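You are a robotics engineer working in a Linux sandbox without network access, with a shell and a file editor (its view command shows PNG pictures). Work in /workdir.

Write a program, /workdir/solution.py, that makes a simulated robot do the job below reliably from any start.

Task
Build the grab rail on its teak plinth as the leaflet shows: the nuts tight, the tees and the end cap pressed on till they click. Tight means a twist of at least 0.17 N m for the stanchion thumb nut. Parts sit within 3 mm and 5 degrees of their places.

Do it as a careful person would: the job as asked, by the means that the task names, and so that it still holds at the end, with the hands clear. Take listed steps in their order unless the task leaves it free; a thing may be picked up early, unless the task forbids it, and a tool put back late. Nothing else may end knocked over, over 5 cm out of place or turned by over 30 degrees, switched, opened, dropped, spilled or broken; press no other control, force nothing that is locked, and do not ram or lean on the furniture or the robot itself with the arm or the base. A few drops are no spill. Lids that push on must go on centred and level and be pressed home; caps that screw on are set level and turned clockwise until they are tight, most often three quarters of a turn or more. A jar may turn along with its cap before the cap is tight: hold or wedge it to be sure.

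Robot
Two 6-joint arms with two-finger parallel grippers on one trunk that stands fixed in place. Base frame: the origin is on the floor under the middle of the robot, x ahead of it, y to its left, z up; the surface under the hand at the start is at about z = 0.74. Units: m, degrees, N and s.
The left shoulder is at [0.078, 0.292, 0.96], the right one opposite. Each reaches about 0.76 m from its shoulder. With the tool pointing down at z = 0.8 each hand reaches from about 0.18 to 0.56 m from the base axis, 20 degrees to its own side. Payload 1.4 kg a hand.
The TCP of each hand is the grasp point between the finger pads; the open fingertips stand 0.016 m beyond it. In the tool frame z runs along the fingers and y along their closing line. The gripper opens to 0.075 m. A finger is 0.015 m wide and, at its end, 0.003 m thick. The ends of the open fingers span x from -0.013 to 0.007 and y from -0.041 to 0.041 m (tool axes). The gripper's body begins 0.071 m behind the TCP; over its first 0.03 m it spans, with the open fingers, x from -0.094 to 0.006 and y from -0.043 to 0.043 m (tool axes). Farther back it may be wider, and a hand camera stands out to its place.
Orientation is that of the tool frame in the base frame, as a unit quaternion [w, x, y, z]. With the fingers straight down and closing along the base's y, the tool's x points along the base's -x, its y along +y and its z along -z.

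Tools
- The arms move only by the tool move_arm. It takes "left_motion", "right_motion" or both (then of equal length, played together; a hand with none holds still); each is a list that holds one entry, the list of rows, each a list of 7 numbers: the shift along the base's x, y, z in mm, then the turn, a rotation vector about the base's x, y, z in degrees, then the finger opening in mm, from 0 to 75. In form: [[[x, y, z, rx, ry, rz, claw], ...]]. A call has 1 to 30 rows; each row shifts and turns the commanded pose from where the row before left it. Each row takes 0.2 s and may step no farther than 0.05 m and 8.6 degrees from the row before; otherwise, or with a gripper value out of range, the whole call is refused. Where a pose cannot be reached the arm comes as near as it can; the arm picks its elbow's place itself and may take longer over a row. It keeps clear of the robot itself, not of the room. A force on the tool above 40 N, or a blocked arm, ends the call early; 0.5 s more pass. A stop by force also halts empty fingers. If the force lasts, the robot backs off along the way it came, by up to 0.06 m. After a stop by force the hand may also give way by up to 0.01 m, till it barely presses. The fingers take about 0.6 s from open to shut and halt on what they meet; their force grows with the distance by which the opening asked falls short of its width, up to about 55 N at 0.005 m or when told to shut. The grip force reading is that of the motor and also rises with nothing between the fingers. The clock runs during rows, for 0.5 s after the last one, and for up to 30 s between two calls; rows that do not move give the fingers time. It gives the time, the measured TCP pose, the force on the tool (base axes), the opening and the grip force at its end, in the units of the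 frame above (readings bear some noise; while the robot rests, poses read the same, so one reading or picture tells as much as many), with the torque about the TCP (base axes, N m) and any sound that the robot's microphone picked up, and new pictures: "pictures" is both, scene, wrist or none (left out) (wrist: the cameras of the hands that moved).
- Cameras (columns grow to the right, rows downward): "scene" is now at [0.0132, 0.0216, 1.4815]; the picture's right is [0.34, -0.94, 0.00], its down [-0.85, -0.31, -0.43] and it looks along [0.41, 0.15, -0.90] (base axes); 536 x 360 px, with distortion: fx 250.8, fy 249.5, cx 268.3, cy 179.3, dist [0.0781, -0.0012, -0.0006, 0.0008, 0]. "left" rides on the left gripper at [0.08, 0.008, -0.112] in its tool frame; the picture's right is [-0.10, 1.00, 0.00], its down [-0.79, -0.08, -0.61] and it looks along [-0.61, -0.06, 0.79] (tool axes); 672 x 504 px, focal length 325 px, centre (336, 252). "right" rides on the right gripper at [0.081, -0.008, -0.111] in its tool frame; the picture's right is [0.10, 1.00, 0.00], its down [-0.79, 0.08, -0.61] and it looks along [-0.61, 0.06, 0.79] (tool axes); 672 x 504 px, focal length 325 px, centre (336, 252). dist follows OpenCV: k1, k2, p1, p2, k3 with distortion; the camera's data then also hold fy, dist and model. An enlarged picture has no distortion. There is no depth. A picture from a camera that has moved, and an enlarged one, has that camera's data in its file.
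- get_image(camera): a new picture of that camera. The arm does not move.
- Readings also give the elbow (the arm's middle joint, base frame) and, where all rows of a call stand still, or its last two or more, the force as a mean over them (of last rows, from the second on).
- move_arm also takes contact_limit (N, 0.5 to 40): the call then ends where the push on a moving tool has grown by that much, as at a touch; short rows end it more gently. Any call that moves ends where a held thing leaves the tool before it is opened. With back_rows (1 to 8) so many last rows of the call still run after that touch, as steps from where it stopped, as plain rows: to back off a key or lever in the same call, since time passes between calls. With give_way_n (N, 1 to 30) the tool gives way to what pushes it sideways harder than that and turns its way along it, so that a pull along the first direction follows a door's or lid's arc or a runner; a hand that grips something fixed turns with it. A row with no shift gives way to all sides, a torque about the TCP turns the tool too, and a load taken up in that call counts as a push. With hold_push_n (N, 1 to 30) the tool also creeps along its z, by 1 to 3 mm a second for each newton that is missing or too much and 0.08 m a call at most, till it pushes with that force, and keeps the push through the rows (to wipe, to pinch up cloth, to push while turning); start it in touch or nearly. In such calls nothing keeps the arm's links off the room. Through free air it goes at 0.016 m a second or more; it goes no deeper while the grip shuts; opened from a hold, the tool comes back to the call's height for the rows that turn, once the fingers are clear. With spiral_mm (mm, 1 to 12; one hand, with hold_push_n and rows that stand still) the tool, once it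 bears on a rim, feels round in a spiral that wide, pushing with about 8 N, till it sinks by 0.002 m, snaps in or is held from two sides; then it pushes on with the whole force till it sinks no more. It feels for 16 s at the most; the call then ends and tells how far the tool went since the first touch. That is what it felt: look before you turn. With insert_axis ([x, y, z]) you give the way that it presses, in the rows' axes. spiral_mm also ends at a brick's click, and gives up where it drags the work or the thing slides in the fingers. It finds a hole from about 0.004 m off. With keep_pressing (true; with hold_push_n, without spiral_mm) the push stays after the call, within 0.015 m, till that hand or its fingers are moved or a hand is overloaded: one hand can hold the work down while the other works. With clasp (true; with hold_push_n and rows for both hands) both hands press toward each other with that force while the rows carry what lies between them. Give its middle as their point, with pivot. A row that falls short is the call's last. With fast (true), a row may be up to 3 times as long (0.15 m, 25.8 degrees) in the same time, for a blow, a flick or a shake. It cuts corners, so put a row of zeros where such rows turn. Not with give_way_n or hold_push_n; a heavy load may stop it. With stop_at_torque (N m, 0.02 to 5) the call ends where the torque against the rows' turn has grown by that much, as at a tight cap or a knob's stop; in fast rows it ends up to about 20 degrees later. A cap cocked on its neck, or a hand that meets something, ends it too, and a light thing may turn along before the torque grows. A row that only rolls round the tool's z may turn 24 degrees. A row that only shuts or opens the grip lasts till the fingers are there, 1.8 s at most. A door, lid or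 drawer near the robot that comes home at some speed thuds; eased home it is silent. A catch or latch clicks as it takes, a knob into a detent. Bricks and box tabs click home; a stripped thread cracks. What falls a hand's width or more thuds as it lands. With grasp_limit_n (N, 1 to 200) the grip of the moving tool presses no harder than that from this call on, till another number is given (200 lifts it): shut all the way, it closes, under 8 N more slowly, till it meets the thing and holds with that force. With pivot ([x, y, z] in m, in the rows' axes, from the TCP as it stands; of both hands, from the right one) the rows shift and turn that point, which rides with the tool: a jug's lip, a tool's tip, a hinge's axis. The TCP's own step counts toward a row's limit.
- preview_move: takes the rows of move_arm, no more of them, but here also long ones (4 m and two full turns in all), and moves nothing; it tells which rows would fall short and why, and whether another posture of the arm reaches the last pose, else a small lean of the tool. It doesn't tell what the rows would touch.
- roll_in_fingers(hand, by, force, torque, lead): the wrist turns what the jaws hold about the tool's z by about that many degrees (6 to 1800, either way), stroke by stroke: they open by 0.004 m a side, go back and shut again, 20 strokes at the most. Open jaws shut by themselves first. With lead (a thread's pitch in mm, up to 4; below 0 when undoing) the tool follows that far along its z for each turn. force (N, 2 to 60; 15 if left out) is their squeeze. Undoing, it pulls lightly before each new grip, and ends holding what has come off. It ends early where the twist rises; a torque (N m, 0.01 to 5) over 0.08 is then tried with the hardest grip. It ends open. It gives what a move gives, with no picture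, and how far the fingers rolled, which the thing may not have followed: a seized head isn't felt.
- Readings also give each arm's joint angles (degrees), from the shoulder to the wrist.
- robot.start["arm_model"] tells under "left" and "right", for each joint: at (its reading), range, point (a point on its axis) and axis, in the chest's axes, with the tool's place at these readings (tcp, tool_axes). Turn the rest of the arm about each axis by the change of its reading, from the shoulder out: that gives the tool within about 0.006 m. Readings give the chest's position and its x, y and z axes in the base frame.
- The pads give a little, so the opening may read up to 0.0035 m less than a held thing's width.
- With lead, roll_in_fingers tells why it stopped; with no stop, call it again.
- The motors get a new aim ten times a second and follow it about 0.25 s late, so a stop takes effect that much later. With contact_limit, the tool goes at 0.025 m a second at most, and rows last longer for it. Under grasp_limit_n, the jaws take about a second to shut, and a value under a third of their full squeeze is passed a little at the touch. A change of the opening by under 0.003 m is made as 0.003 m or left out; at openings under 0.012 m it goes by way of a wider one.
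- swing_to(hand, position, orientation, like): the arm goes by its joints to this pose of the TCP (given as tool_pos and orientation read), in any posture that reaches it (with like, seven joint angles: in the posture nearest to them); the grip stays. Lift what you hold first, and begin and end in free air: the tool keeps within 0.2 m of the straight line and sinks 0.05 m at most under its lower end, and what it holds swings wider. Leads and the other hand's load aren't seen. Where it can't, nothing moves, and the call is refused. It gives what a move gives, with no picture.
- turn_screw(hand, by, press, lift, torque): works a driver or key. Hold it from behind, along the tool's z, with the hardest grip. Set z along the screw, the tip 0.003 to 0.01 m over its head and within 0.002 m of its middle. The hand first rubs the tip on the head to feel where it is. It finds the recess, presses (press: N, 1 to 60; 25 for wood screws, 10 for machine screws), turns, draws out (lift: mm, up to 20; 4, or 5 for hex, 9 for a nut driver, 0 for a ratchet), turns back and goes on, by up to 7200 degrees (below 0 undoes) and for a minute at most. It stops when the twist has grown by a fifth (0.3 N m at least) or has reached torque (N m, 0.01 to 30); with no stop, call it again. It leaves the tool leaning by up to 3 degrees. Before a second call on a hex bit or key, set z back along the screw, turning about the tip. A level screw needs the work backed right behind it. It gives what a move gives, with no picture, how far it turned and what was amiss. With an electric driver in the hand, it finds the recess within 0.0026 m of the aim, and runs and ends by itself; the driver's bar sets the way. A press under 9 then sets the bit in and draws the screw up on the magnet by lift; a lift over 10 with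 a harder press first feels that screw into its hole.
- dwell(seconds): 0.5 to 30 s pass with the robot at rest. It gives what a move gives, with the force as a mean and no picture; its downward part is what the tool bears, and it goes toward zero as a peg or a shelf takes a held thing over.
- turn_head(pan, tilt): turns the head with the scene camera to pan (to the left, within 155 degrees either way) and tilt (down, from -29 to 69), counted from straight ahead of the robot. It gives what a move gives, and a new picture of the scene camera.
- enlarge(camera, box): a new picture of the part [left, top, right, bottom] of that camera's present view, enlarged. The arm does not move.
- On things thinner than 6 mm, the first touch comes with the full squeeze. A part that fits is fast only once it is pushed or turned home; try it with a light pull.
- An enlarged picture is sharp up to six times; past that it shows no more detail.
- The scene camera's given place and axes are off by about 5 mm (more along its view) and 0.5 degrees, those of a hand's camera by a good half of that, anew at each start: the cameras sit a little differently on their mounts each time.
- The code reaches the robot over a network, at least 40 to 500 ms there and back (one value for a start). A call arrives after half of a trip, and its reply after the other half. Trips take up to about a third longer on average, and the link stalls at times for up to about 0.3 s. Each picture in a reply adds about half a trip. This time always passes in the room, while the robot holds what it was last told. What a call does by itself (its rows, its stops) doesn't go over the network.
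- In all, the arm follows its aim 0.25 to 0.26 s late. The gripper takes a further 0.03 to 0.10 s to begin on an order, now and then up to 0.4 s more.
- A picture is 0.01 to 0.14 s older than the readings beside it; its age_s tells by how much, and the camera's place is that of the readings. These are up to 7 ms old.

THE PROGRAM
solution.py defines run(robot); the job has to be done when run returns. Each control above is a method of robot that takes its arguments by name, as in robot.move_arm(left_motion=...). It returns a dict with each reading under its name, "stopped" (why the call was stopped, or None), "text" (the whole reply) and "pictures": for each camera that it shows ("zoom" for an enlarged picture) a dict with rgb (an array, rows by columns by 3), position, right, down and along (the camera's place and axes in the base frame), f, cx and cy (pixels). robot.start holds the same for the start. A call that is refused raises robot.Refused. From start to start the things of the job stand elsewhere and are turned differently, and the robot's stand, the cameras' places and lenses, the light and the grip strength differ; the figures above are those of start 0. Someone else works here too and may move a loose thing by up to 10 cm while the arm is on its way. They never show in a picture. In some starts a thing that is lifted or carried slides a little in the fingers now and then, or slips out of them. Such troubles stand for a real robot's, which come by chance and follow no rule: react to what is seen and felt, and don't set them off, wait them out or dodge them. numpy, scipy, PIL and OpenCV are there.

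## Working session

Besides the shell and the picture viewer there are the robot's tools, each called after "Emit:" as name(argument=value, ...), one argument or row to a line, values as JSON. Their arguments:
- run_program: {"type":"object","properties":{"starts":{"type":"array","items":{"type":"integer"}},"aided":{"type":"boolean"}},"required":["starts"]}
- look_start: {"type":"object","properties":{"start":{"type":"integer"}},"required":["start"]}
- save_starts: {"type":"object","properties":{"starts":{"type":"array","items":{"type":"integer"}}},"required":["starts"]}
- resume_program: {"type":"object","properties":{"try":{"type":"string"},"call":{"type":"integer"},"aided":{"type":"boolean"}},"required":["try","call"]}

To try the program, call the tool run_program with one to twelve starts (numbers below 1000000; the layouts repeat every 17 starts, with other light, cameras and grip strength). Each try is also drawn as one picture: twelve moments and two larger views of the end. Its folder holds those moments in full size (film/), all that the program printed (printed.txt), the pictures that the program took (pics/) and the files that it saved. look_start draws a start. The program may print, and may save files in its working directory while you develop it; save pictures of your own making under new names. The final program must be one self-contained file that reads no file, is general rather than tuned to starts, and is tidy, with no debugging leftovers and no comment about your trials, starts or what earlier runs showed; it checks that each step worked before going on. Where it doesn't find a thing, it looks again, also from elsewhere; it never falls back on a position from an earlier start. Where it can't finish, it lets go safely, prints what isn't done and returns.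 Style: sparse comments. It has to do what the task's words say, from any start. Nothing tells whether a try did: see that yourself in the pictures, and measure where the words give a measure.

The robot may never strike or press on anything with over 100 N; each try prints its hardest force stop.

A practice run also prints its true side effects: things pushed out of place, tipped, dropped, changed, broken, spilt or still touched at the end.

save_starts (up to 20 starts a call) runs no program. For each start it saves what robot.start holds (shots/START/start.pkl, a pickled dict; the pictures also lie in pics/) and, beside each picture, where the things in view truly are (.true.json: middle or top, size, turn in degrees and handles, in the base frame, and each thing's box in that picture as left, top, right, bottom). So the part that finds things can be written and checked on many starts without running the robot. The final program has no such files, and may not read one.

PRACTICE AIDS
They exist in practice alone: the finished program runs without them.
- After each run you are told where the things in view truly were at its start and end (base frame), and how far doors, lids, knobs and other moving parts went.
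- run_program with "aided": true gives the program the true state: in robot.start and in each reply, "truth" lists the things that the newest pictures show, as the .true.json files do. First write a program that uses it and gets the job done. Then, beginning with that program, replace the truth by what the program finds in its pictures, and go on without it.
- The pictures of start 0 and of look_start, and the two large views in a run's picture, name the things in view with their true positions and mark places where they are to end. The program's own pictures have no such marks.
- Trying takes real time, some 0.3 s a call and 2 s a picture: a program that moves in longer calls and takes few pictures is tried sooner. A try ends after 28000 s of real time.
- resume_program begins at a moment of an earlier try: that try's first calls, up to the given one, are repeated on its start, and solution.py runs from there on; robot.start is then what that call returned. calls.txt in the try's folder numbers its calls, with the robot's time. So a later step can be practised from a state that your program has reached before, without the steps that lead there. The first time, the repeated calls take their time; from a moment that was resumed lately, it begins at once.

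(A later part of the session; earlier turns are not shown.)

```bash
cd /workdir && ls && ls src && wc -l src/*.py && cat solution.py && ls runs | tail -20 && cat dev/res.sh
```

```text
bak
dev
mont.py
pics
runs
shots
solution.py
src
start0
worlds
a_math.py
b_shapes.py
c_vision.py
d_arm.py
e_world.py
f_sight.py
f_survey.py
g_hands.py
h_work.py
j_job.py
k_rail.py
m_run.py
    86 src/a_math.py
   128 src/b_shapes.py
   206 src/c_vision.py
   270 src/d_arm.py
   225 src/e_world.py
   274 src/f_sight.py
   239 src/f_survey.py
   330 src/g_hands.py
   277 src/h_work.py
   181 src/j_job.py
   345 src/k_rail.py
    44 src/m_run.py
  2605 total
import glob,traceback
for _f in sorted(glob.glob('/workdir/src/*.py'))+['/workdir/dev/harness.py']: exec(compile(open(_f).read(),_f,'exec'))
def run(robot):
    h=boot(robot,'068_start%s/ck_14.pkl')
    steps=h.steps()[:99]; h.steps=lambda: steps
    globals()['_ck']=checkpoint
    def ck(h,k):
        s=h.__dict__.pop('steps'); _ck(h,k); h.steps=s
    globals()['checkpoint']=ck
    h.build(14)
    note('END',[(t['name'],t['centre'],t['yaw']) for t in h.robot.truth if t['name'] in NAMES])
064_start201
064_start202
065_start202
066_start202
067_start202
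068_start202
068_start206
068_start208
068_start209
068_start210
068_start211
068_start212
068_start213
068_start214
068_start215
068_start216
069_start214
070_start214
071_start213
072_start209
#!/bin/bash
# dev/res.sh RUNPREFIX K [LAST]  : solution.py resumes from checkpoint K, does steps K+1..LAST
cat > /workdir/solution.py <<EOT
import glob,traceback
for _f in sorted(glob.glob('/workdir/src/*.py'))+['/workdir/dev/harness.py']: exec(compile(open(_f).read(),_f,'exec'))
def run(robot):
    h=boot(robot,'$1_start%s/ck_$2.pkl')
    steps=h.steps()[:${3:-99}]; h.steps=lambda: steps
    globals()['_ck']=checkpoint
    def ck(h,k):
        s=h.__dict__.pop('steps'); _ck(h,k); h.steps=s
    globals()['checkpoint']=ck
    h.build($2)
    note('END',[(t['name'],t['centre'],t['yaw']) for t in h.robot.truth if t['name'] in NAMES])
EOT
grep -h "CHECKPOINT $2 " /workdir/runs/$1_start*/notes.txt /dev/null -H | sed 's|/workdir/runs/||'
```

```bash
cd /workdir && cat src/a_math.py src/b_shapes.py src/d_arm.py
```

```text
import contextlib
import functools
import itertools
import math

import cv2
import numpy as np
from scipy.spatial import ConvexHull
from scipy.spatial.transform import Rotation

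MM = 1e-3
DEG = math.pi / 180
UNITS = np.repeat([MM, DEG], 3)
TABLE = 0.74
EX, EY, EZ = np.eye(3)


class Failed(Exception):
    """A step did not work."""


class Missing(Failed):
    """A thing is not where it was thought to be."""


class Stopped(Failed):
    """The robot ended a move early."""


# ---------------------------------------------------------------- poses

def rot(v):
    return cv2.Rodrigues(np.asarray(v, float))[0]


def rotvec(R):
    return Rotation.from_matrix(R).as_rotvec()


def pose(p=(0, 0, 0), R=None):
    T = np.eye(4)
    T[:3, 3] = p
    if R is not None:
        T[:3, :3] = R
    return T


def turn(axis, degrees):
    return pose(R=rot(np.asarray(axis) * degrees * DEG))


def shift(x=0.0, y=0.0, z=0.0):
    return pose((x, y, z))


def twist(x):
    return pose(x[:3], rot(x[3:6]))


def inv(T):
    return pose(-T[:3, :3].T @ T[:3, 3], T[:3, :3].T)


def apply(T, P):
    return np.asarray(P) @ T[:3, :3].T + T[:3, 3]


def gap(A, B):
    """Shift and rotation vector, in base axes, that take pose A to pose B."""
    return np.r_[B[:3, 3] - A[:3, 3], rotvec(B[:3, :3] @ A[:3, :3].T)]


def moved(T, d):
    return pose(T[:3, 3] + d[:3], rot(d[3:]) @ T[:3, :3])


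def heading(v):
    return math.degrees(math.atan2(v[1], v[0]))


def wrap(degrees, period=360):
    return (degrees + period / 2) % period - period / 2


def norm(v):
    return float(np.linalg.norm(v))


# ---------------------------------------------------------------- shapes (sizes in mm)

class Solid:
    """A convex body; look names the look of its outline, or is None if it only hides things."""

    def __init__(self, points, look=None):
        hull = ConvexHull(points)
        self.points, self.look = hull.points[hull.vertices], look
        self.planes = np.unique(hull.equations.round(5), axis=0)
        self.faces = hull.points[hull.simplices]

    def hides(self, eye, P, margin):
        a = self.planes[:, :3] @ eye + self.planes[:, 3] - margin
        b = (P - eye) @ self.planes[:, :3].T
        t = -a / np.where(np.abs(b) < 1e-12, 1e-12, b)
        return np.maximum(np.where(b < 0, t, 0).max(1), 0) < np.minimum(np.where(b >= 0, t, 1).min(1), 1)

    def distance(self, P):
        return (P @ self.planes[:, :3].T + self.planes[:, 3]).max(-1)

    def skin(self, spacing):
        points = [self.points]
        for face in self.faces:
            n = math.ceil(np.linalg.norm(face - np.roll(face, 1, 0), axis=1).max() / (0.6 * spacing))
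            points.append(np.array([(i, j, n - i - j) for i in range(n + 1) for j in range(n + 1 - i)]) @ face / n)
        points = np.vstack(points)
        return points[np.unique(np.round(points / spacing), axis=0, return_index=True)[1]]


class Shape:
    """Convex solids, and rims: circles that show as edges from the side their normal points to."""

    def __init__(self, solids, rims=(), spacing=6 * MM):
        self.solids, self.rims, self.spacing = list(solids), list(rims), spacing
        self.points = np.vstack([solid.points for solid in self.solids])
        self.low, self.high = self.points.min(0), self.points.max(0)
        self.middle, self.radius = (self.low + self.high) / 2, norm(self.high - self.low) / 2

    def skin(self):
        return np.vstack([solid.skin(self.spacing) for solid in self.solids])


def assembled(parts):
    return Shape([Solid(apply(T, solid.points), solid.look) for shape, T in parts for solid in shape.solids],
                 [(apply(T, points), T[:3, :3] @ normal, look) for shape, T in parts for points, normal, look in shape.rims])


def circle(radius, z, x=0.0, y=0.0, n=32):
    a = np.arange(n) * 2 * math.pi / n
    return np.c_[x + radius * np.cos(a), y + radius * np.sin(a), np.full(n, z)] * MM


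def lathe(profile, x=0.0, y=0.0, n=32):
    return np.vstack([circle(radius, z, x, y, n) for radius, z in profile])


def along_y(points):
    return points[:, [1, 2, 0]]


def box(x, y, z):
    return np.array(list(itertools.product(x, y, z))) * MM


def rounded_box(x, y, z, radius):
    ball = np.array([v for v in itertools.product((-2, -1, 0, 1, 2), repeat=3) if max(map(abs, v)) == 2], float)
    ball *= radius * MM / np.linalg.norm(ball, axis=1)[:, None]
    inner = box(*[(a + radius, b - radius) for a, b in (x, y, z)])
    return (inner[:, None] + ball).reshape(-1, 3)


def finger(side):
    """Slices of a finger: tool z, back edge, thickness."""
    slices = [(16.5, -5, 3), (0, -22, 7), (-22, -43, 13), (-38, -62, 19), (-52, -95, 24), (-68, -95, 24)]
    return Shape([Solid(np.vstack([box((back, 7), (0, side * thick), (z,)) for z, back, thick in pair]))
                  for pair in (slices[:3], slices[2:4], slices[3:])], spacing=5 * MM)


SIDES = (1, -1)
FINGERS = [finger(side) for side in SIDES]
FINGERTIPS = box((-5, 7), (0,), (15.8,))
FINGER_EDGE = np.array([(7.2, 12.4, -25), (7.1, 7.1, -12), (6.9, 2.4, 15.3), (5.8, 0, 15.8), (-5.9, -0.3, 14.4), (-32.5, 0.6, -17)]) * MM
FINGER_LOOKS = [Shape([Solid(box((0, 5), (0, side * 2), (0, 10)))], [(FINGER_EDGE * (1, side, 1), -EZ, 'dark')]) for side in SIDES]
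PALM = Shape([Solid(box((-95, 7), (-43, 43), (-90, -60))), Solid(box((-90, -68), (-16, 16), (-107, -88))),
              Solid(lathe([(30, -150), (30, -88)], -43, 0, 12))], spacing=12 * MM)
LENS = Shape([Solid(box((-12, 12), (-12, 12), (-16, 10))), Solid(box((-4, 4), (-4, 4), (-8, 0)) + np.repeat(
    [[0, 0, 0], [0.009, 0.075, 0.055]], 4, axis=0))], spacing=8 * MM)
BALL = Shape([Solid(rounded_box((-55, 55), (-55, 55), (-55, 55), 55))])

PLINTH_TOP, STUD_TOP, PAD_TOP, PLATE_TOP, POST_TOP, RAIL_HEIGHT = 23, 46, 31, 34.5, 97, 112.2
PLINTH = Shape([Solid(rounded_box((-72, 72), (-140, 140), (5, PLINTH_TOP), 3.4), 'warm')]
               + [Solid(lathe([(3.1, PLINTH_TOP), (3.1, 44.6), (1.8, STUD_TOP)], 50 * a, 100 * b, 12), 'stud')
                  for a in SIDES for b in SIDES])
PAD = Shape([Solid(box((-66, 66), (-21, 21), (0, 8)), 'dark')], [(circle(3.75, 8, 50 * a), EZ, 'any') for a in SIDES])
STANCHION = Shape([Solid(box((-64, 64), (-19, 19), (0, 3.5)), 'any'), Solid(lathe([(11, 8.5), (11, 64), (9, 66)]), 'any'),
                   Solid(lathe([(16, 3.5), (12, 8.5)]))],
                  [(circle(3.75, 3.5, 50 * a), EZ, 'any') for a in SIDES] + [(circle(9, 66), EZ, 'any'), (circle(16, 3.5), EZ, 'any')])
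# Glare or distance can wash the nut's colour out.
NUT, PALE_NUT = (Shape([Solid(lathe([(11.95, 4), (12.45, 4.5), (12.45, 13.5), (11.95, 14)]), look), Solid(lathe([(7, 0), (7, 4)]))],
                       [(circle(hole, 14), EZ, 'any'), (circle(4.1, 0), -EZ, 'any'), (circle(7.1, 0), -EZ, 'any')])
                 for look, hole in (('gold', 3.6), ('any', 3.2)))
# The flanks of tees and tube mirror the table, so that these may look thinner than they are.
TEE, THIN_TEE = (Shape([Solid(along_y(lathe([(r - 0.5, -20), (r, -19.5), (r, 19.5), (r - 0.5, 20)])), 'any'),
                        Solid(lathe([(r - 0.4, -35), (r - 0.4, -14)]), 'any')],
                       [(along_y(circle(rim, y * a)), a * EY, 'any') for rim, y in ((11.8, 18.8), (14.5, 20)) for a in SIDES]
                       + [(circle(11.5, -33.5), -EZ, 'any'), (circle(14.6, -35), -EZ, 'any')]) for r in (15, 13.4))
DOME = [(14.5, 0), (14.5, 15.2), (12.1, 21), (2, 25.3)]
CAP = Shape([Solid(lathe(DOME), 'dark')])
GRIP = Shape([Solid(along_y(lathe([(16, -76), (16, 76)])), 'any')], [(along_y(circle(12.5, 74.5 * a)), a * EY, 'any') for a in SIDES])
TUBE_LOOKS = [Shape([Solid(along_y(lathe(part)), 'any') for part in (
    [(8.4, -260), (r - 0.8, -258.6), (r, -256.5), (r, -250)], [(r, -250), (r, -190)], [(r, -190), (r, -100)], [(r, -100), (r, 0)], DOME)],
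    [(along_y(circle(14.5, 0)), -EY, 'any'), (along_y(circle(8.4, -260)), -EY, 'any')]) for r in (11, 10, 9)]
TUBE = TUBE_LOOKS[0]
TUBE_TIP = Shape([TUBE.solids[0], Solid(TUBE.solids[1].points)], TUBE.rims[1:])
TUBE_HEAD = Shape([TUBE.solids[-1], Solid(along_y(lathe([(11, -40), (11, 0)])), 'any'), Solid(along_y(lathe([(11.3, -55), (11.3, -39)])))], TUBE.rims[:1])
REST = Shape([Solid(box((-52, 52), (-100, 100), (0, 6)), 'any')]
             + [Solid(box((x - half, x + half), (55 * a - 6, 55 * a + 6), (6, top)))
                for a in SIDES for x, half, top in ((-29, 20, 26), (29, 25, 31))])
LEAFLET = Shape([Solid(np.vstack([box((-96, 96), (-210, 210), (0,)), box((0,), (-210, 210), (265,))]), 'any')])

ROBOT_PLATE = Shape([Solid(box((-70, 155.5), (-408, 408), (870, 893)), 'any')])
ROBOT_MAST = Shape([Solid(box((-100, 20), (-45, 45), (893, 1550)))])
# The stair's handrail and its post, from the table's near left corner.
STAIR = Shape([Solid(box((-25, 35), (25, 85), (-740, 340))),
               Solid(np.vstack([box((x,), (25, 85), (285 + 0.77 * x, 375 + 0.77 * x)) for x in (-25, 800)]))])


# ---------------------------------------------------------------- arms

JOINTS = [0, 1, 3, 4, 5, 6]
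UPRIGHT = np.array([0, 0, 90, 90, 90, 0]) * DEG
SMALL = 40 * MM
# An elbow that is bent less than EASY degrees is unsteady; it is used down to STRETCHED only at need.
EASY, STRETCHED = 34, 17
STIFFNESS = np.array([80, 80, 80, 20, 15, 15])
DEAD_BAND = np.array([0.24, 0.6, 0.42, 0.37, 0.44, 0.34]) * DEG
# Calibration of an arm: joint offsets, joint play, sag under load, camera mount, arm base.
CALIBRATION = np.r_[[0] * 6, np.array([0.2, 0.1, 0.1, 0.1, 0.12, 0.14]) * DEG, np.array([0.03, 0.03, 0.4]) * DEG, [0] * 12]
CALIBRATION_SPREAD = np.r_[[2 * DEG] * 6, [0.08 * DEG] * 6, np.array([0.06, 0.06, 0.3]) * DEG,
                           2 * MM, 2 * MM, 3.5 * MM, [0.3 * DEG] * 3, [1.5 * MM] * 3, [0.2 * DEG] * 3]


def from_quaternion(w, x, y, z):
    return Rotation.from_quat([x, y, z, w]).as_matrix()


class Arm:
    """Kinematics of one arm. Joint angles are those that the motors read; poses are true ones."""

    def __init__(self, name, start):
        model, chest = start['arm_model'][name], np.array(start['chest position'])
        self.name = name
        self.limits = np.radians(model['range'])[JOINTS].T
        self.set_zero(np.radians(model['at'])[JOINTS], np.array(model['axis'])[JOINTS], np.array(model['point'])[JOINTS] + chest,
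                      pose(model['tcp'] + chest, Rotation.from_matrix(np.array(model['tool_axes']).T).as_matrix()))
        self.lens = View(start['pictures'][name])
        self.mount = inv(self.home) @ self.lens.pose
        self.q = self.zero
        home, axes, points = self.chain(UPRIGHT)
        self.set_zero(UPRIGHT, axes, points, home)
        self.calibration = CALIBRATION.copy()
        self.hold()
        self.motion, self.sides, self.lag, self.run_ups = np.zeros(6), np.ones(6), np.zeros(6), 0
        self.claw, self.width = 75.0, start[name + '_width'] / MM
        self.force, self.torque = np.zeros(3), np.zeros(3)
        self.load, self.busy, self.way_out = None, False, EZ
        self.weight, self.weight_at, self.drift = 0.0, np.zeros(3), np.zeros(6)

    def hold(self):
        """Takes the present pose for the commanded one, which is about right after a stop."""
        self.aim, self.command, self.in_step = self.q.copy(), self.chain(self.q)[0], False

    def set_zero(self, zero, axes, points, home):
        self.zero, self.axes, self.points, self.home = zero, axes / np.linalg.norm(axes, axis=1)[:, None], points, home
        self.screws = np.zeros((6, 4, 4))
        for screw, axis, point in zip(self.screws, self.axes, points):
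            screw[:3, :3], screw[:3, 3] = np.cross(np.eye(3), axis), np.cross(point, axis)
        self.wrist = np.r_[points[5, :2], points[4, 2]]

    def chain(self, q):
        """Tool pose, joint axes and joint points of an ideal arm."""
        angle = (q - self.zero)[..., None, None]
        steps = np.eye(4) + np.sin(angle) * self.screws + (1 - np.cos(angle)) * (self.screws @ self.screws)
        for i in range(1, 6):
            steps[..., i, :, :] = steps[..., i - 1, :, :] @ steps[..., i, :, :]
        axes = (steps[..., :3, :3] @ self.axes[..., None])[..., 0]
        points = (steps[..., :3, :3] @ self.points[..., None])[..., 0] + steps[..., :3, 3]
        return steps[..., 5, :, :] @ self.home, axes, points

    def jacobian(self, q, point):
        _, axes, points = self.chain(q)
        return np.vstack([np.cross(axes, point - points).T, axes.T])

    def bend(self, q, motion, calibration):
        """True minus read joint angles."""
        T, axes, points = self.chain(q + calibration[:6])
        masses = [(1.3, (points[..., 1, :] + points[..., 2, :]) / 2), (1.0, (points[..., 2, :] + points[..., 3, :]) / 2),
                  (0.45, points[..., 4, :]), (0.4, points[..., 5, :]), (0.6, points[..., 5, :] + 0.04 * T[..., :3, 2])]
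        torque = np.zeros(q.shape)
        for last, (mass, centre) in enumerate(masses, 2):
            arm = centre[..., None, :] - points
            torque[..., :last] += 9.8 * mass * (axes[..., 1] * arm[..., 0] - axes[..., 0] * arm[..., 1])[..., :last]
        sag = np.r_[0, calibration[12:15], calibration[14], 0]
        return calibration[:6] + calibration[6:12] * np.clip(torque / 0.12 - motion, -1, 1) + sag * torque

    def true_chain(self, q, motion=0.0, calibration=None):
        calibration = self.calibration if calibration is None else calibration
        T, _, points = self.chain(q + self.bend(q, motion, calibration))
        base = shift(*self.points[0]) @ twist(calibration[21:]) @ shift(*-self.points[0])
        return base @ T, apply(base, points)

    def tool(self):
        return self.true_chain(self.q, self.motion)[0]

    def camera_mount(self, calibration=None):
        return self.mount @ twist((self.calibration if calibration is None else calibration)[15:21])

    def camera(self, calibration=None):
        return self.true_chain(self.q, self.motion, calibration)[0] @ self.camera_mount(calibration)

    def solve(self, T, motion=0.0):
        """Joint angles for tool poses; NaN where the arm is too short."""
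        T = shift(*self.points[0]) @ inv(twist(self.calibration[21:])) @ shift(*-self.points[0]) @ T @ inv(self.home)
        wrist = T[..., :3, :3] @ self.wrist + T[..., :3, 3] - self.points[0]
        azimuth = np.arctan2(wrist[..., 1], wrist[..., 0])
        rows = (T[..., 0, :3] + 1j * T[..., 1, :3]) * np.exp(-1j * azimuth)[..., None]
        R = np.stack([rows.real, rows.imag, T[..., 2, :3]], -2)
        pitch, lean = np.arctan2(R[..., 0, 2], R[..., 2, 2]), -np.arcsin(np.clip(R[..., 1, 2], -1, 1))
        roll = np.arctan2(R[..., 1, 0], R[..., 1, 1])
        # In the arm's plane, points are complex numbers: height + i * reach.
        shoulder, elbow, knuckle, end = ((p - self.points[0]) @ (1j, 0, 1) for p in (*self.points[1:4], self.wrist))
        span = wrist[..., 2] + 1j * np.hypot(wrist[..., 0], wrist[..., 1]) - (end - knuckle) * np.exp(1j * pitch) - shoulder
        upper, fore = elbow - shoulder, knuckle - elbow
        cosine = (abs(span) ** 2 - abs(upper) ** 2 - abs(fore) ** 2) / (2 * abs(upper) * abs(fore))
        fold = np.arccos(np.where(abs(cosine) < 1, cosine, np.nan)) - np.angle(fore / upper)
        lift = np.angle(span * np.conj(upper + fore * np.exp(1j * fold)))
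        q = UPRIGHT + np.stack([azimuth * self.axes[0, 2], lift, fold, wrap(pitch - lift - fold, 2 * math.pi),
                                lean * self.axes[4, 0], roll * self.axes[5, 2]], -1)
        return q - self.bend(q - self.calibration[:6], motion, self.calibration)

    def room(self, q, stretched=STRETCHED):
        """Degrees left to the nearest joint limit or to a stretched elbow."""
        low = np.r_[self.limits[0, :2], stretched * DEG, self.limits[0, 3:]]
        return np.nan_to_num(np.minimum(q - low, self.limits[1] - q).min(-1) / DEG, nan=-99)

    def read(self, reply):
        q = np.radians(reply[self.name + '_joint angles'])[JOINTS]
        T = self.chain(q)[0]
        weight = np.repeat([1 / (0.1 * MM), 1 / (0.04 * DEG)], 3)
        J = self.jacobian(q, T[:3, 3]) * weight[:, None]
        error = gap(T, pose(reply[self.name + '_tool_pos'], from_quaternion(*reply[self.name + '_orientation']))) * weight
        self.follow(q + np.linalg.solve(J.T @ J + np.eye(6) / (0.03 * DEG) ** 2, J.T @ error))
        self.width = reply[self.name + '_width'] / MM
        self.force, self.torque = np.array(reply[self.name + '_ft_force']), np.array(reply[self.name + '_ft_torque'])

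    def follow(self, q):
        """Keeps track of the side of its play on which each joint lies."""
        self.motion = np.clip(self.motion + (q - self.q) / np.maximum(self.calibration[6:12], 0.05 * DEG), -1, 1)
        self.q = q

    def middle(self):
        """The angles that give the present pose with each joint in the middle of its play."""
        return self.q + self.bend(self.q, self.motion, self.calibration) - self.bend(self.q, 0.0, self.calibration)

    def lead(self, path):
        """Aims that make the joints follow a path, in spite of friction and play."""
        side, last, sides = np.zeros(6), self.middle(), []
        for q in path:
            side = np.where(np.abs(q - last) > 0.04 * DEG, np.sign(q - last), side)
            last = np.where(np.abs(q - last) > 0.04 * DEG, q, last)
            sides.append(side)
        sides = np.array(sides)
        return np.where(sides == 0, self.q + np.clip(self.aim - self.q, -DEAD_BAND, DEAD_BAND), self.aims(path, sides))

    def aims(self, q, sides):
        aims = q + self.bend(q, 0.0, self.calibration) - self.bend(q, sides, self.calibration) + sides * DEAD_BAND
        if self.load:
            T, axes, points = self.chain(q)
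            lever = (T @ np.r_[self.weight_at, 1])[..., None, :3] - points
            aims += self.weight * np.cross(axes, lever)[..., 2] / STIFFNESS
        return aims

    def steps(self, waypoints, length, angle):
        """Joint waypoints cut into steps of at most this many mm and degrees."""
        path = []
        for a, b in zip(waypoints[:-1], waypoints[1:]):
            T = self.chain(np.linspace(a, b, 9))[0]
            moves = np.array([gap(A, B) for A, B in zip(T[:-1], T[1:])])
            count = max(8 * np.linalg.norm(moves[:, :3], axis=1).max() / (length * MM),
                        8 * np.linalg.norm(moves[:, 3:], axis=1).max() / (angle * DEG), np.abs(b - a).max() / (1.6 * angle * DEG))
            path += list(np.linspace(a, b, math.ceil(count + 1e-6) + 1)[1:])


class Body:
    """The calls to the robot, with both arms' readings and commanded poses kept up to date."""

    def __init__(self, robot):
        self.robot = robot
        self.arms = self.left, self.right = Arm('left', robot.start), Arm('right', robot.start)
        self.heard = ''
        self.heed(robot.start)

    def other(self, arm):
        return self.right if arm is self.left else self.left

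    def heed(self, reply):
        for arm in self.arms:
            arm.read(reply)
        self.heard += ' '.join(line for line in reply['text'].splitlines() if line.startswith(('sound', 'heard')))
        return reply

    def rows(self, arm, aims):
        """Rows in whole tenths of a mm, as the robot takes them, and the commanded pose that they end at."""
        command, rows = arm.command, []
        for T, opening in zip(arm.chain(aims[:, :6])[0], aims[:, 6]):
            step = gap(command, T) / UNITS
            rows.append([*step[:3].round(1), *step[3:].round(2), opening])
            command = moved(command, rows[-1][:6] * UNITS)
        return np.array(rows), command

    def fit_rows(self, aims, stride):
        """Gives the arms' rows an opening, makes them equal in number, and splits those that are too long."""
        count = max(map(len, aims.values()))
        aims = {arm: np.vstack([rows] + [rows[-1]] * (count - len(rows))) for arm, rows in aims.items()}
        aims = {arm: rows if rows.shape[1] > 6 else np.c_[rows, [arm.claw] * count] for arm, rows in aims.items()}
        rows = np.array([self.rows(arm, rows)[0] for arm, rows in aims.items()]) / stride
        size = np.maximum(np.linalg.norm(rows[..., :3], axis=-1) / 48, np.linalg.norm(rows[..., 3:6], axis=-1) / 8.3).max(0)
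        at = np.concatenate([k + np.linspace(0, 1, int(n) + 2)[1:] for k, n in enumerate(size)])
        return {arm: np.array([np.interp(at, np.arange(count + 1), column) for column in np.vstack([[*arm.aim, rows[0, 6]], rows]).T]).T
                for arm, rows in aims.items()}, len(at)

    def play(self, aims, **options):
        """Sends each arm's rows of aims (six angles, perhaps an opening); raises Stopped if the robot ends the call early."""
        aims, count = self.fit_rows(aims, 3 if options.get('fast') else 1)
        for first in range(0, count, 30):
            part = {arm: rows[first:first + 30] for arm, rows in aims.items()}
            sent = {arm: self.rows(arm, rows) for arm, rows in part.items()}
            reply = self.robot.move_arm(**{arm.name + '_motion': [rows.tolist()] for arm, (rows, _) in sent.items()}, **options)
            for arm, rows in part.items():
                arm.claw = rows[-1, 6]
                if not reply['stopped']:
                    for aim in rows[:-1, :6] if np.abs(rows[:, :6] - arm.q).max() > 3 * DEG else []:
                        arm.follow(aim)
                    arm.aim, arm.command = rows[-1, :6], sent[arm][1]
            self.heed(reply)
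            if reply['stopped']:
                self.stop(reply['stopped'])
            for arm, rows in part.items():
                if f'{arm.name} hand out of reach' in reply['text']:
                    self.regain_step(arm)
                    if np.abs(arm.q - rows[-1, :6]).max() > 8 * DEG:
                        raise Stopped(f'the {arm.name} arm did not get there')

    def stop(self, why):
        """A stop changes the commanded poses of both arms."""
        for arm in self.arms:
            arm.hold()
        raise Stopped(why)

    def regain_step(self, arm):
        """Makes the commanded pose known again."""
        arm.hold()
        x, y, z, w = Rotation.from_matrix(arm.command[:3, :3]).as_quat()
        with contextlib.suppress(self.robot.Refused):
            self.heed(self.robot.swing_to(hand=arm.name, position=arm.command[:3, 3].tolist(), orientation=[w, x, y, z]))
            arm.in_step = True

    def follow(self, arm, waypoints, length=42, angle=7, rest=0):
        path = arm.steps([arm.middle(), *waypoints], length, angle)
        aims = arm.lead(path)
        self.play({arm: np.vstack([aims] + [aims[-1]] * rest)})

    def look_at(self, arm, thing, margin=14 * MM):
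        """A picture of a thing by a hand's camera; of a small thing, an enlarged one."""
        middle = apply(arm.tool() @ thing.grip if thing is arm.load else thing.pose, thing.shape.middle)
        return self.look(arm, middle, 0.85 * thing.shape.radius + margin) if thing.shape.radius < SMALL else self.look(arm)

    def look(self, arm, point=None, radius=0.0):
        """A picture of a hand's camera, or an enlarged one of all within a radius of a point."""
        if arm.q[2] < EASY * DEG and self.heed(self.robot.dwell(seconds=1.5))['stopped']:
            self.stop('the stretched arm was overloaded')
        if point is None:
            view = View(self.robot.get_image(camera=arm.name)['pictures'][arm.name])
        else:
            size, point = arm.lens.size, apply(inv(arm.camera()), point)
            half = size * np.clip(arm.lens.f * radius / point[2] / size[1], 1 / 8, 1 / 2)
            centre = np.clip(arm.lens.project(point), half, size - half)
            view = View(self.robot.enlarge(camera=arm.name, box=[*map(int, centre - half), *map(int, centre + half)])['pictures']['zoom'])
        T = view.pose @ inv(arm.mount)
        now = arm.chain(arm.q)[0]
        J = arm.jacobian(arm.q, now[:3, 3])
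        arm.follow(arm.q + np.linalg.solve(J.T @ J + 1e-4 * np.eye(6), J.T @ gap(now, T)))
        view.pose = arm.camera()
        return view
```

```bash
cd /workdir && cat src/g_hands.py
```

```text
# ---------------------------------------------------------------- moving things

REACH = 0.715
PARK = np.array([0, -55, 138, 8, 90, 0]) * DEG


class Move:
    """An arm and a grasp that take a thing to a place."""

    def __init__(self, arm, grasp, place):
        self.arm, self.grasp, self.place = arm, grasp, place


def awkward(q):
    """The cost of a wrist that is wound far round, of a stretched arm, and of one that is folded so that its elbow stands out."""
    elbow = q[..., 2] / DEG
    return (q[..., 5] / 3) ** 2 + (np.maximum(elbow - 135, 0) / 20) ** 2 + (np.maximum(EASY + 8 - elbow, 0) / 8) ** 2


def drawn_back(T, distance):
    return T @ shift(z=-distance)


class Hands(Body):
    def __init__(self, robot):
        super().__init__(robot)
        self.world = World(self.arms)
        self.sight, self.retrying = Sight(self, self.world), False

    def wake(self):
        """Folds both arms out of the scene camera's view; a hand that stands out to the side is lifted in over the stair rail."""
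        for arm in self.arms:
            high = np.array([0, -35, 80, 0, 90, 0]) * DEG
            over = [arm.q + np.array([0, -18, 0, -25, 0, 0]) * DEG, np.r_[arm.q[0], high[1:]], high] if arm.q[0] < -10 * DEG else []
            self.follow(arm, over + [PARK])
            self.regain_step(arm)

    def travel(self, arm, q):
        for _ in range(2):
            if not arm.in_step:
                self.regain_step(arm)
            self.follow(arm, self.world.route(arm, q), rest=1)
            note('   travel', arm.name, arm.load and arm.load.name, (arm.middle() - q) / DEG, q / DEG)
            if np.abs(arm.middle() - q).max() < 3 * DEG:
                break
            arm.in_step = False

    def park(self, arm, fold=0):
        q = PARK + np.array([0, 0, 0, fold, 0, 0]) * DEG
        if np.abs(arm.q - q).max() > 3 * DEG and not arm.busy and not (arm.load and arm.load.name == 'tube'):
            self.travel(arm, q)

    def lines(self, goals, length):
        """Joint paths on which the tools go straight, by at most that many mm a row."""
        moves = {arm: gap(arm.tool(), T) for arm, T in goals.items()}
        count = max(math.ceil(max(norm(d[:3]) / (length * MM), norm(d[3:]) / (5 * DEG), 1)) for d in moves.values())
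        paths = {arm: arm.solve(np.array([moved(arm.tool(), d * k / count) for k in range(1, count + 1)])) for arm, d in moves.items()}
        for arm, path in paths.items():
            if arm.room(path).min() < 0.5:
                raise Failed(f'the {arm.name} arm cannot reach')
        return paths

    def glide(self, arm, T, length=15):
        self.play({arm: arm.lead(self.lines({arm: T}, length)[arm])})

    def run_up(self, arm, T, way, again=False):
        """Comes to a pose along a way, with each joint on the side of its play on which going on will keep it.

        Done again, it makes up for the lag that the joints have shown so far."""
        q, behind = arm.solve(np.array([T, shift(*(-8 * MM * way)) @ T]))
        if arm.room(np.array([q, behind])).min() < 0.5:
            raise Failed(f'the {arm.name} arm cannot reach')
        if self.world.clearance(arm, q, None, [(shape, B, 0) for shape, B, _ in self.world.obstacles(arm)], most=0)[0] < -3 * MM:
            raise Failed(f'no room for the {arm.name} hand')
        if not again:
            arm.sides, arm.lag, arm.run_ups = np.where(np.abs(q - behind) > 0.02 * DEG, np.sign(q - behind), 1), np.zeros(6), 0
        run = arm.sides * np.maximum(np.abs(q - behind), 0.6 * DEG)
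        aim, back = arm.aims(q, arm.sides) + arm.lag, arm.aims(q - run, -arm.sides) + arm.lag
        first = np.linspace(arm.aim, back, 2 + int(norm(gap(arm.tool(), T)[:3]) / (12 * MM)))[1:]
        self.play({arm: np.vstack([first, back, aim - np.outer([0.9, 0.65, 0.4, 0.2, 0.07, 0], run)])})
        arm.motion, arm.run_ups = arm.sides.copy(), arm.run_ups + 1
        arm.lag = arm.lag + (q - arm.middle()) / (arm.run_ups + 0.4)
        lag_log(arm, 0)
        note('   run', arm.run_ups, gap(T, arm.tool())[:3] / MM, np.round((q - arm.middle()) * arm.sides / DEG * 100))

    def advance(self, arm, T, length=4):
        """Goes on after a run-up."""
        path, start = self.lines({arm: T}, length)[arm], arm.middle()
        path = np.vstack([path[:-1], (np.vstack([start, path])[-2] + 2 * path[-1]) / 3, path[-1]])
        aims = arm.aims(path, np.sign(path[-1] - start)) + arm.lag
        self.play({arm: np.where(np.abs(path[-1] - start) > 0.3 * DEG, aims, arm.aim + path - start)})

    def strain(self, arm, T, force):
        """The aims at which the arm's soft joints press with a force, and without a twist, where the tool stands at T."""
        q = arm.solve(T)
        give = arm.jacobian(q, T[:3, 3])[:3].T @ force / STIFFNESS
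        return arm.aims(q, np.clip(give / DEAD_BAND, -1, 1)) + give

    def set_claw(self, arm, opening, squeeze=200):
        arm.claw = opening
        self.play({arm: arm.aim[None]}, grasp_limit_n=squeeze)

    def rise(self, arm, height, along=EZ):
        """Lifts the hand, tipping it where the wrist has no more room."""
        q = arm.solve(shift(*(height * along)) @ arm.tool())
        if arm.room(q) > 1:
            self.glide(arm, shift(*(height * along)) @ arm.tool(), 12)
        elif not np.isnan(q).any():
            self.follow(arm, [np.clip(q, arm.limits[0] + 2 * DEG, arm.limits[1] - 2 * DEG)], length=12)
        else:
            self.follow(arm, [arm.middle() - np.array([0, height / 0.6, 0, 0, 0, 0])], length=12)

    def take_view(self, arm, views, obstacles):
        """Goes to the cheapest of the views (cost, target, tool orientation, height in the picture, distance) that it can."""
        for bend, (_, target, R, height, distance) in itertools.product((EASY, STRETCHED), sorted(views, key=lambda view: view[0])):
            sight = arm.mount[:3, :3] @ np.array([0, -height, 1]) / math.hypot(height, 1)
            T = shift(*(target - R[:3, :3] @ (arm.mount[:3, 3] + distance * sight))) @ R
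            q = arm.solve(T)
            if T[2, 3] > TABLE + 0.11 and arm.room(q, bend) > 7 and self.world.clearance(arm, q, arm.claw, obstacles)[0] > 22 * MM:
                self.travel(arm, q)
                return True
        return False

    def overlook(self, arm, target, swing=0, pitch=5, lean=0):
        """Turns a hand's camera on a point from a quarter of a metre off, with the hand swung, pitched and leant about so far."""
        self.park(self.other(arm))
        bearing = heading(target - arm.points[0])
        views = [(2 * (1 - ease) + abs(tip) / 20 + abs(distance - 0.25) * 10, target,
                  turn(EZ, bearing + swing * ease) @ turn(EX, lean * ease) @ pointing(EY, pitch + tip), 0.38, distance)
                 for ease, tip, distance in itertools.product((1, 0.7, 0.4, 0), (0, -12, 12, -24, 24), (0.25, 0.22, 0.28))]
        return self.take_view(arm, views, self.world.obstacles(arm))

    def calibrate(self, arm):
        """Looks at the plinth from several sides to learn where the arm truly is."""
        side = 1 if arm is self.left else -1
        for swing, pitch, lean in ((0, 5, 0), (60, 5, 0), (25, 30, -20), (-60, 5, 0), (-10, 15, 25)):
            if self.overlook(arm, apply(self.world.plinth.pose, (0, side * 30 * MM, PLINTH_TOP * MM)), side * swing, pitch, side * lean):
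                view = self.look(arm)
                self.sight.fingers(arm, view)
                self.sight.plinth(arm, view, 35 * MM)
        if self.sight.calibrator.views[arm] < 3:
            raise Failed(f'the {arm.name} hand does not find the plinth')

    def within_reach(self, thing):
        """A thing's pose, drawn in if it seems to lie beyond the longest reach: so far out, places are known less well."""
        way = min((thing.middle - arm.points[0] for arm in self.arms), key=norm) * (1, 1, 0)
        return shift(*way * min(0, REACH / norm(way) - 1)) @ thing.pose

    def reaching(self, arm, T):
        """A tool pose, drawn in by a few mm if the arm is too short for it."""
        way = arm.points[0] - T[:3, 3]
        poses = np.array([shift(*way / norm(way) * k * MM) @ T for k in range(9)])
        return poses[np.argmax(arm.room(arm.solve(poses)) > 1.5)]

    def moves(self, thing, start, places, arms, choosy=False, lift=30 * MM * EZ, lean=70, level=False, accept=None):
        """The best move of a thing from a pose to one of the places (pose, cost), where the tool may lean so far; or None."""
        found = grasps(thing.kind, start)
        if not found or not places:
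            return None
        tools, costs = np.array([grasp.tool for grasp in found]), np.array([grasp.cost for grasp in found])
        above = np.array([drawn_back(grasp.tool, grasp.over + 14 * MM) for grasp in found])
        ends, prices = np.array([T for T, _ in places]), np.array([cost for _, cost in places])
        fair = ends[:, 2, :3] @ tools[:, :3, 2].T < -math.cos(lean * DEG)
        if level:
            fair &= np.abs(ends[:, 2, :3] @ tools[:, :3, 1].T) < np.abs(tools[:, :3, 1] @ start[2, :3]) + 0.1
        start = shift(z=max(0, TABLE - lowest(thing.shape, start))) @ start
        up, bend, options, poses = shift(z=4 * MM), EASY if choosy else STRETCHED, [], {}
        for arm in (arm for arm in arms if not arm.busy):
            taking = arm.solve(np.stack([up @ start @ tools, start @ above, shift(z=22 * MM) @ start @ tools], -3))
            ease = arm.room(taking, bend).min(-1)
            p, g = np.nonzero(fair & (ease > 2))
            if len(g):
                T = ends[p] @ tools[g]
                giving = arm.solve(np.stack([up @ T, drawn_back(T, 30 * MM), shift(*lift) @ T], -3))
                room = arm.room(giving, bend - 2 * choosy).min(-1)
                cost = costs[g] + prices[p] + (10 / np.maximum(room, 1)) ** 1.5 + (8 / ease[g]) ** 1.5 + awkward(giving[:, 0]) + awkward(taking[g, 0])
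                options += [(cost[k], arm, g[k], p[k], taking[g[k]], giving[k]) for k in np.flatnonzero(room > 4)]
                poses[arm] = self.world.obstacles(arm, [thing], alone=not self.other(arm).busy)
        options.sort(key=lambda option: option[0])
        known, accepted = {}, {}

        def clearance(arm, q, opening=None):
            """From all things; with no opening, from the robot's body."""
            key = arm, opening, np.round(q[0] / (0.7 * DEG)).tobytes()
            if key not in known:
                known[key] = min(self.world.clearance(arm, q, opening, poses[arm], most=8 * MM) if opening else self.world.from_body(arm, q))
            return known[key]

        for margin, play, berth in ((5.5, 15, 15), (5.5, 15, 0), (3.5, 15, 0), (2, 15, 0), (1.5, 8, 0)):
            for _, arm, g, p, taking, giving in options:
                grasp = found[g]
                grasp.opening = min(75, grasp.width + play)
                if berth and min(clearance(arm, taking), clearance(arm, giving)) < berth * MM:
                    continue
                if clearance(arm, taking, grasp.opening) < margin * MM:
                    continue
                if clearance(arm, giving, grasp.width + 8) < min(margin, 4) * MM:
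                    continue
                if accept and p not in accepted:
                    accepted[p] = accept(settled(thing.kind, places[p][0]))
                if accepted.get(p, True):
                    return Move(arm, grasp, places[p][0])
        return None

    def approach(self, arm, thing, grasp):
        """Brings the open hand over a thing and measures it; False if it is not where it was thought to be."""
        self.park(self.other(arm))
        obstacles = self.world.obstacles(arm)
        T = thing.pose @ grasp.tool
        arm.claw = max(grasp.opening, 50)
        views = [arm.solve(drawn_back(T, grasp.over + distance * MM)) for distance in (58, 43, 28, 14)]
        views = [q for q in views if arm.room(q, EASY) > 2] or [q for q in views if arm.room(q) > 2]
        if not views:
            raise Failed(f'no place from which to look at the {thing.name}')
        self.travel(arm, views[int(np.argmax(self.world.clearance(arm, views, arm.claw, obstacles, most=20 * MM)))])
        before = thing.pose
        if not self.sight.loose(self.look_at(arm, thing, 28 * MM), thing, 22 * MM, anyhow=True):
            raise Missing(f'the {thing.name} is not where it was')
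        T = self.reaching(arm, thing.pose @ grasp.tool)
        change, q = gap(before @ grasp.tool, thing.pose @ grasp.tool), arm.solve(np.array([T, drawn_back(T, grasp.over + 8 * MM)]))
        return norm(change[:3]) < 6 * MM and norm(change[3:]) < 6 * DEG and arm.room(q).min() > 1

    def pick(self, arm, thing, grasp):
        """Pinches a thing that the hand has approached, and lifts it a little."""
        arm.claw = grasp.opening
        T, over, thing.origin = self.reaching(arm, thing.pose @ grasp.tool), grasp.over, thing.pose
        self.run_up(arm, drawn_back(T, over), T[:3, 2])
        for _ in range(3):
            if not self.sight.loose(self.look_at(arm, thing), thing, 6 * MM):
                raise Missing(f'the {thing.name} is not where it was')
            T = self.reaching(arm, thing.pose @ grasp.tool)
            miss = norm(gap(arm.tool(), drawn_back(T, over))[:3])
            if miss > 2 * MM:
                self.run_up(arm, drawn_back(T, over), T[:3, 2], again=True)
            if miss < 5 * MM:
                break
        self.advance(arm, T, 5)
        note('pick', thing.name, gap(T, arm.tool())[:3] / MM, arm.force, arm.q / DEG)
        for limit in (2, 3):
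            if norm(gap(arm.tool(), T)[:3]) > limit * MM:
                self.run_up(arm, T, T[:3, 2], again=True)
                note('pick again', gap(T, arm.tool())[:3] / MM, arm.force)
        if norm(gap(arm.tool(), T)[:3]) > 4 * MM:
            raise Failed(f'the fingers do not get round the {thing.name}')
        self.close_on(arm, thing, grasp)
        self.rise(arm, 22 * MM)
        self.check_load(arm)

    def close_on(self, arm, thing, grasp):
        self.set_claw(arm, 0, thing.kind.squeeze)
        if abs(arm.width + 1 - grasp.width) > 4:
            raise Missing(f'the fingers did not close on the {thing.name}')
        grip = inv(arm.tool()) @ thing.pose
        grip[1, 3] = inv(grasp.tool)[1, 3]
        arm.load, arm.way_out, arm.weight, arm.weight_at = thing, EZ, thing.kind.weight, apply(grip, thing.shape.middle)
        thing.grip, thing.seat, thing.share = grip, None, 0.8

    def pinch_seated(self, thing, arms, way, lean=70):
        """Pinches a mounted thing where it sits, with the joints set to go on along a way; gives the arm."""
        move = self.moves(thing, thing.pose, [(thing.pose, 0)], arms, lift=10 * MM * EZ, lean=lean)
        if not move:
            raise Failed(f'the {thing.name} is out of reach')
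        arm, grasp = move.arm, move.grasp
        self.park(self.other(arm))
        arm.claw = grasp.opening
        self.travel(arm, arm.solve(drawn_back(thing.pose @ grasp.tool, 45 * MM)))
        self.measure(arm)
        self.glide(arm, thing.pose @ grasp.tool, 8)
        for again in (False, True):
            self.run_up(arm, thing.pose @ grasp.tool, self.world.plinth.pose[:3, :3] @ way, again)
        self.close_on(arm, thing, grasp)
        return arm

    def check_load(self, arm):
        if not self.holds(arm):
            raise Missing(f'the {arm.load.name} has left the fingers')

    def holds(self, arm):
        return arm.load is not None and arm.width > arm.load.kind.pinches[0][2] - 6

    def release(self, arm, extra=9):
        thing, tool = arm.load, arm.tool()
        thing.pose, arm.load = tool @ thing.grip, None
        self.set_claw(arm, min(75, arm.width + extra + 1))

    def measure(self, arm, load=True):
        """Sees the plinth, and the thing in the hand, with that hand's camera."""
        view = self.look(arm)
        if not self.sight.plinth(arm, view):
            raise Missing('the plinth is not where it was')
        if arm.load:
            self.check_load(arm)
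            if load and not self.sight.held(arm, self.look_at(arm, arm.load) if arm.load.shape.radius < SMALL else view):
                raise Missing(f'the {arm.load.name} is not in the fingers as it should be')
        return view

    def seated(self, arm, thing, heights, way=EZ):
        """Measures the plinth and a thing on it, which may stand at these heights (mm) off its seat; gives its pose there, or None."""
        view = self.measure(arm)
        return self.sight.seated(self.look_at(arm, thing) if thing.shape.radius < SMALL else view, thing, np.outer(heights, way))

    def tool_for(self, arm, seat, offset=(0, 0, 0)):
        """The tool pose that puts its load at a seat on the plinth, shifted by an offset in mm."""
        return self.world.plinth.pose @ shift(*np.multiply(offset, MM)) @ seat @ inv(arm.load.grip)

    def line_up(self, arm, seat, way, distance, points, measure=None, within=1.0 * MM):
        """Brings the held thing to a distance (mm) from its seat, back along a way, with its points in line with their places."""
        for attempt in range(4):
            self.run_up(arm, self.tool_for(arm, seat, way * distance), -self.world.plinth.pose[:3, :3] @ way, attempt > 0)
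            (measure or self.measure)(arm)
            error = apply(inv(self.world.plinth.pose) @ arm.load.pose, points) - apply(seat, points)
            note('line_up', attempt, error.ravel() / MM, gap(inv(self.world.plinth.pose) @ arm.load.pose, seat)[3:] / DEG)
            if np.linalg.norm(error - np.outer(error @ way, way), axis=1).max() < within * (1 + attempt / 3):
                break

    def height_over(self, arm, seat, way=EZ):
        self.world.settle()
        return ((inv(self.world.plinth.pose) @ arm.load.pose)[:3, 3] - seat[:3, 3]) @ way / MM

    def wiggle(self, arm, T, way, radius, pivot=None, push=0.0):
        """Moves the tool round a pose in a spiral, pushing against a way with so many N; about a pivot, the radius is an angle."""
        u = np.cross(way, EX if abs(way[0]) < 0.7 else EZ)
        s = np.linspace(0, 1, 26)
        ring = radius * np.sqrt(s) * np.exp(1j * 2 * math.pi * 3.2 * np.sqrt(s))
        offsets = [z.real * u + z.imag * np.cross(way, u) for z in (*ring, ring[-1] / 2, 0j)]
        moves = [shift(*offset) if pivot is None else pose(pivot, rot(offset)) @ pose(-pivot) for offset in offsets]
        give = arm.jacobian(arm.q, T[:3, 3])[:3].T @ way * -push / STIFFNESS
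        self.play({arm: arm.lead(arm.solve(np.array(moves) @ T)) + arm.lag + give})
```

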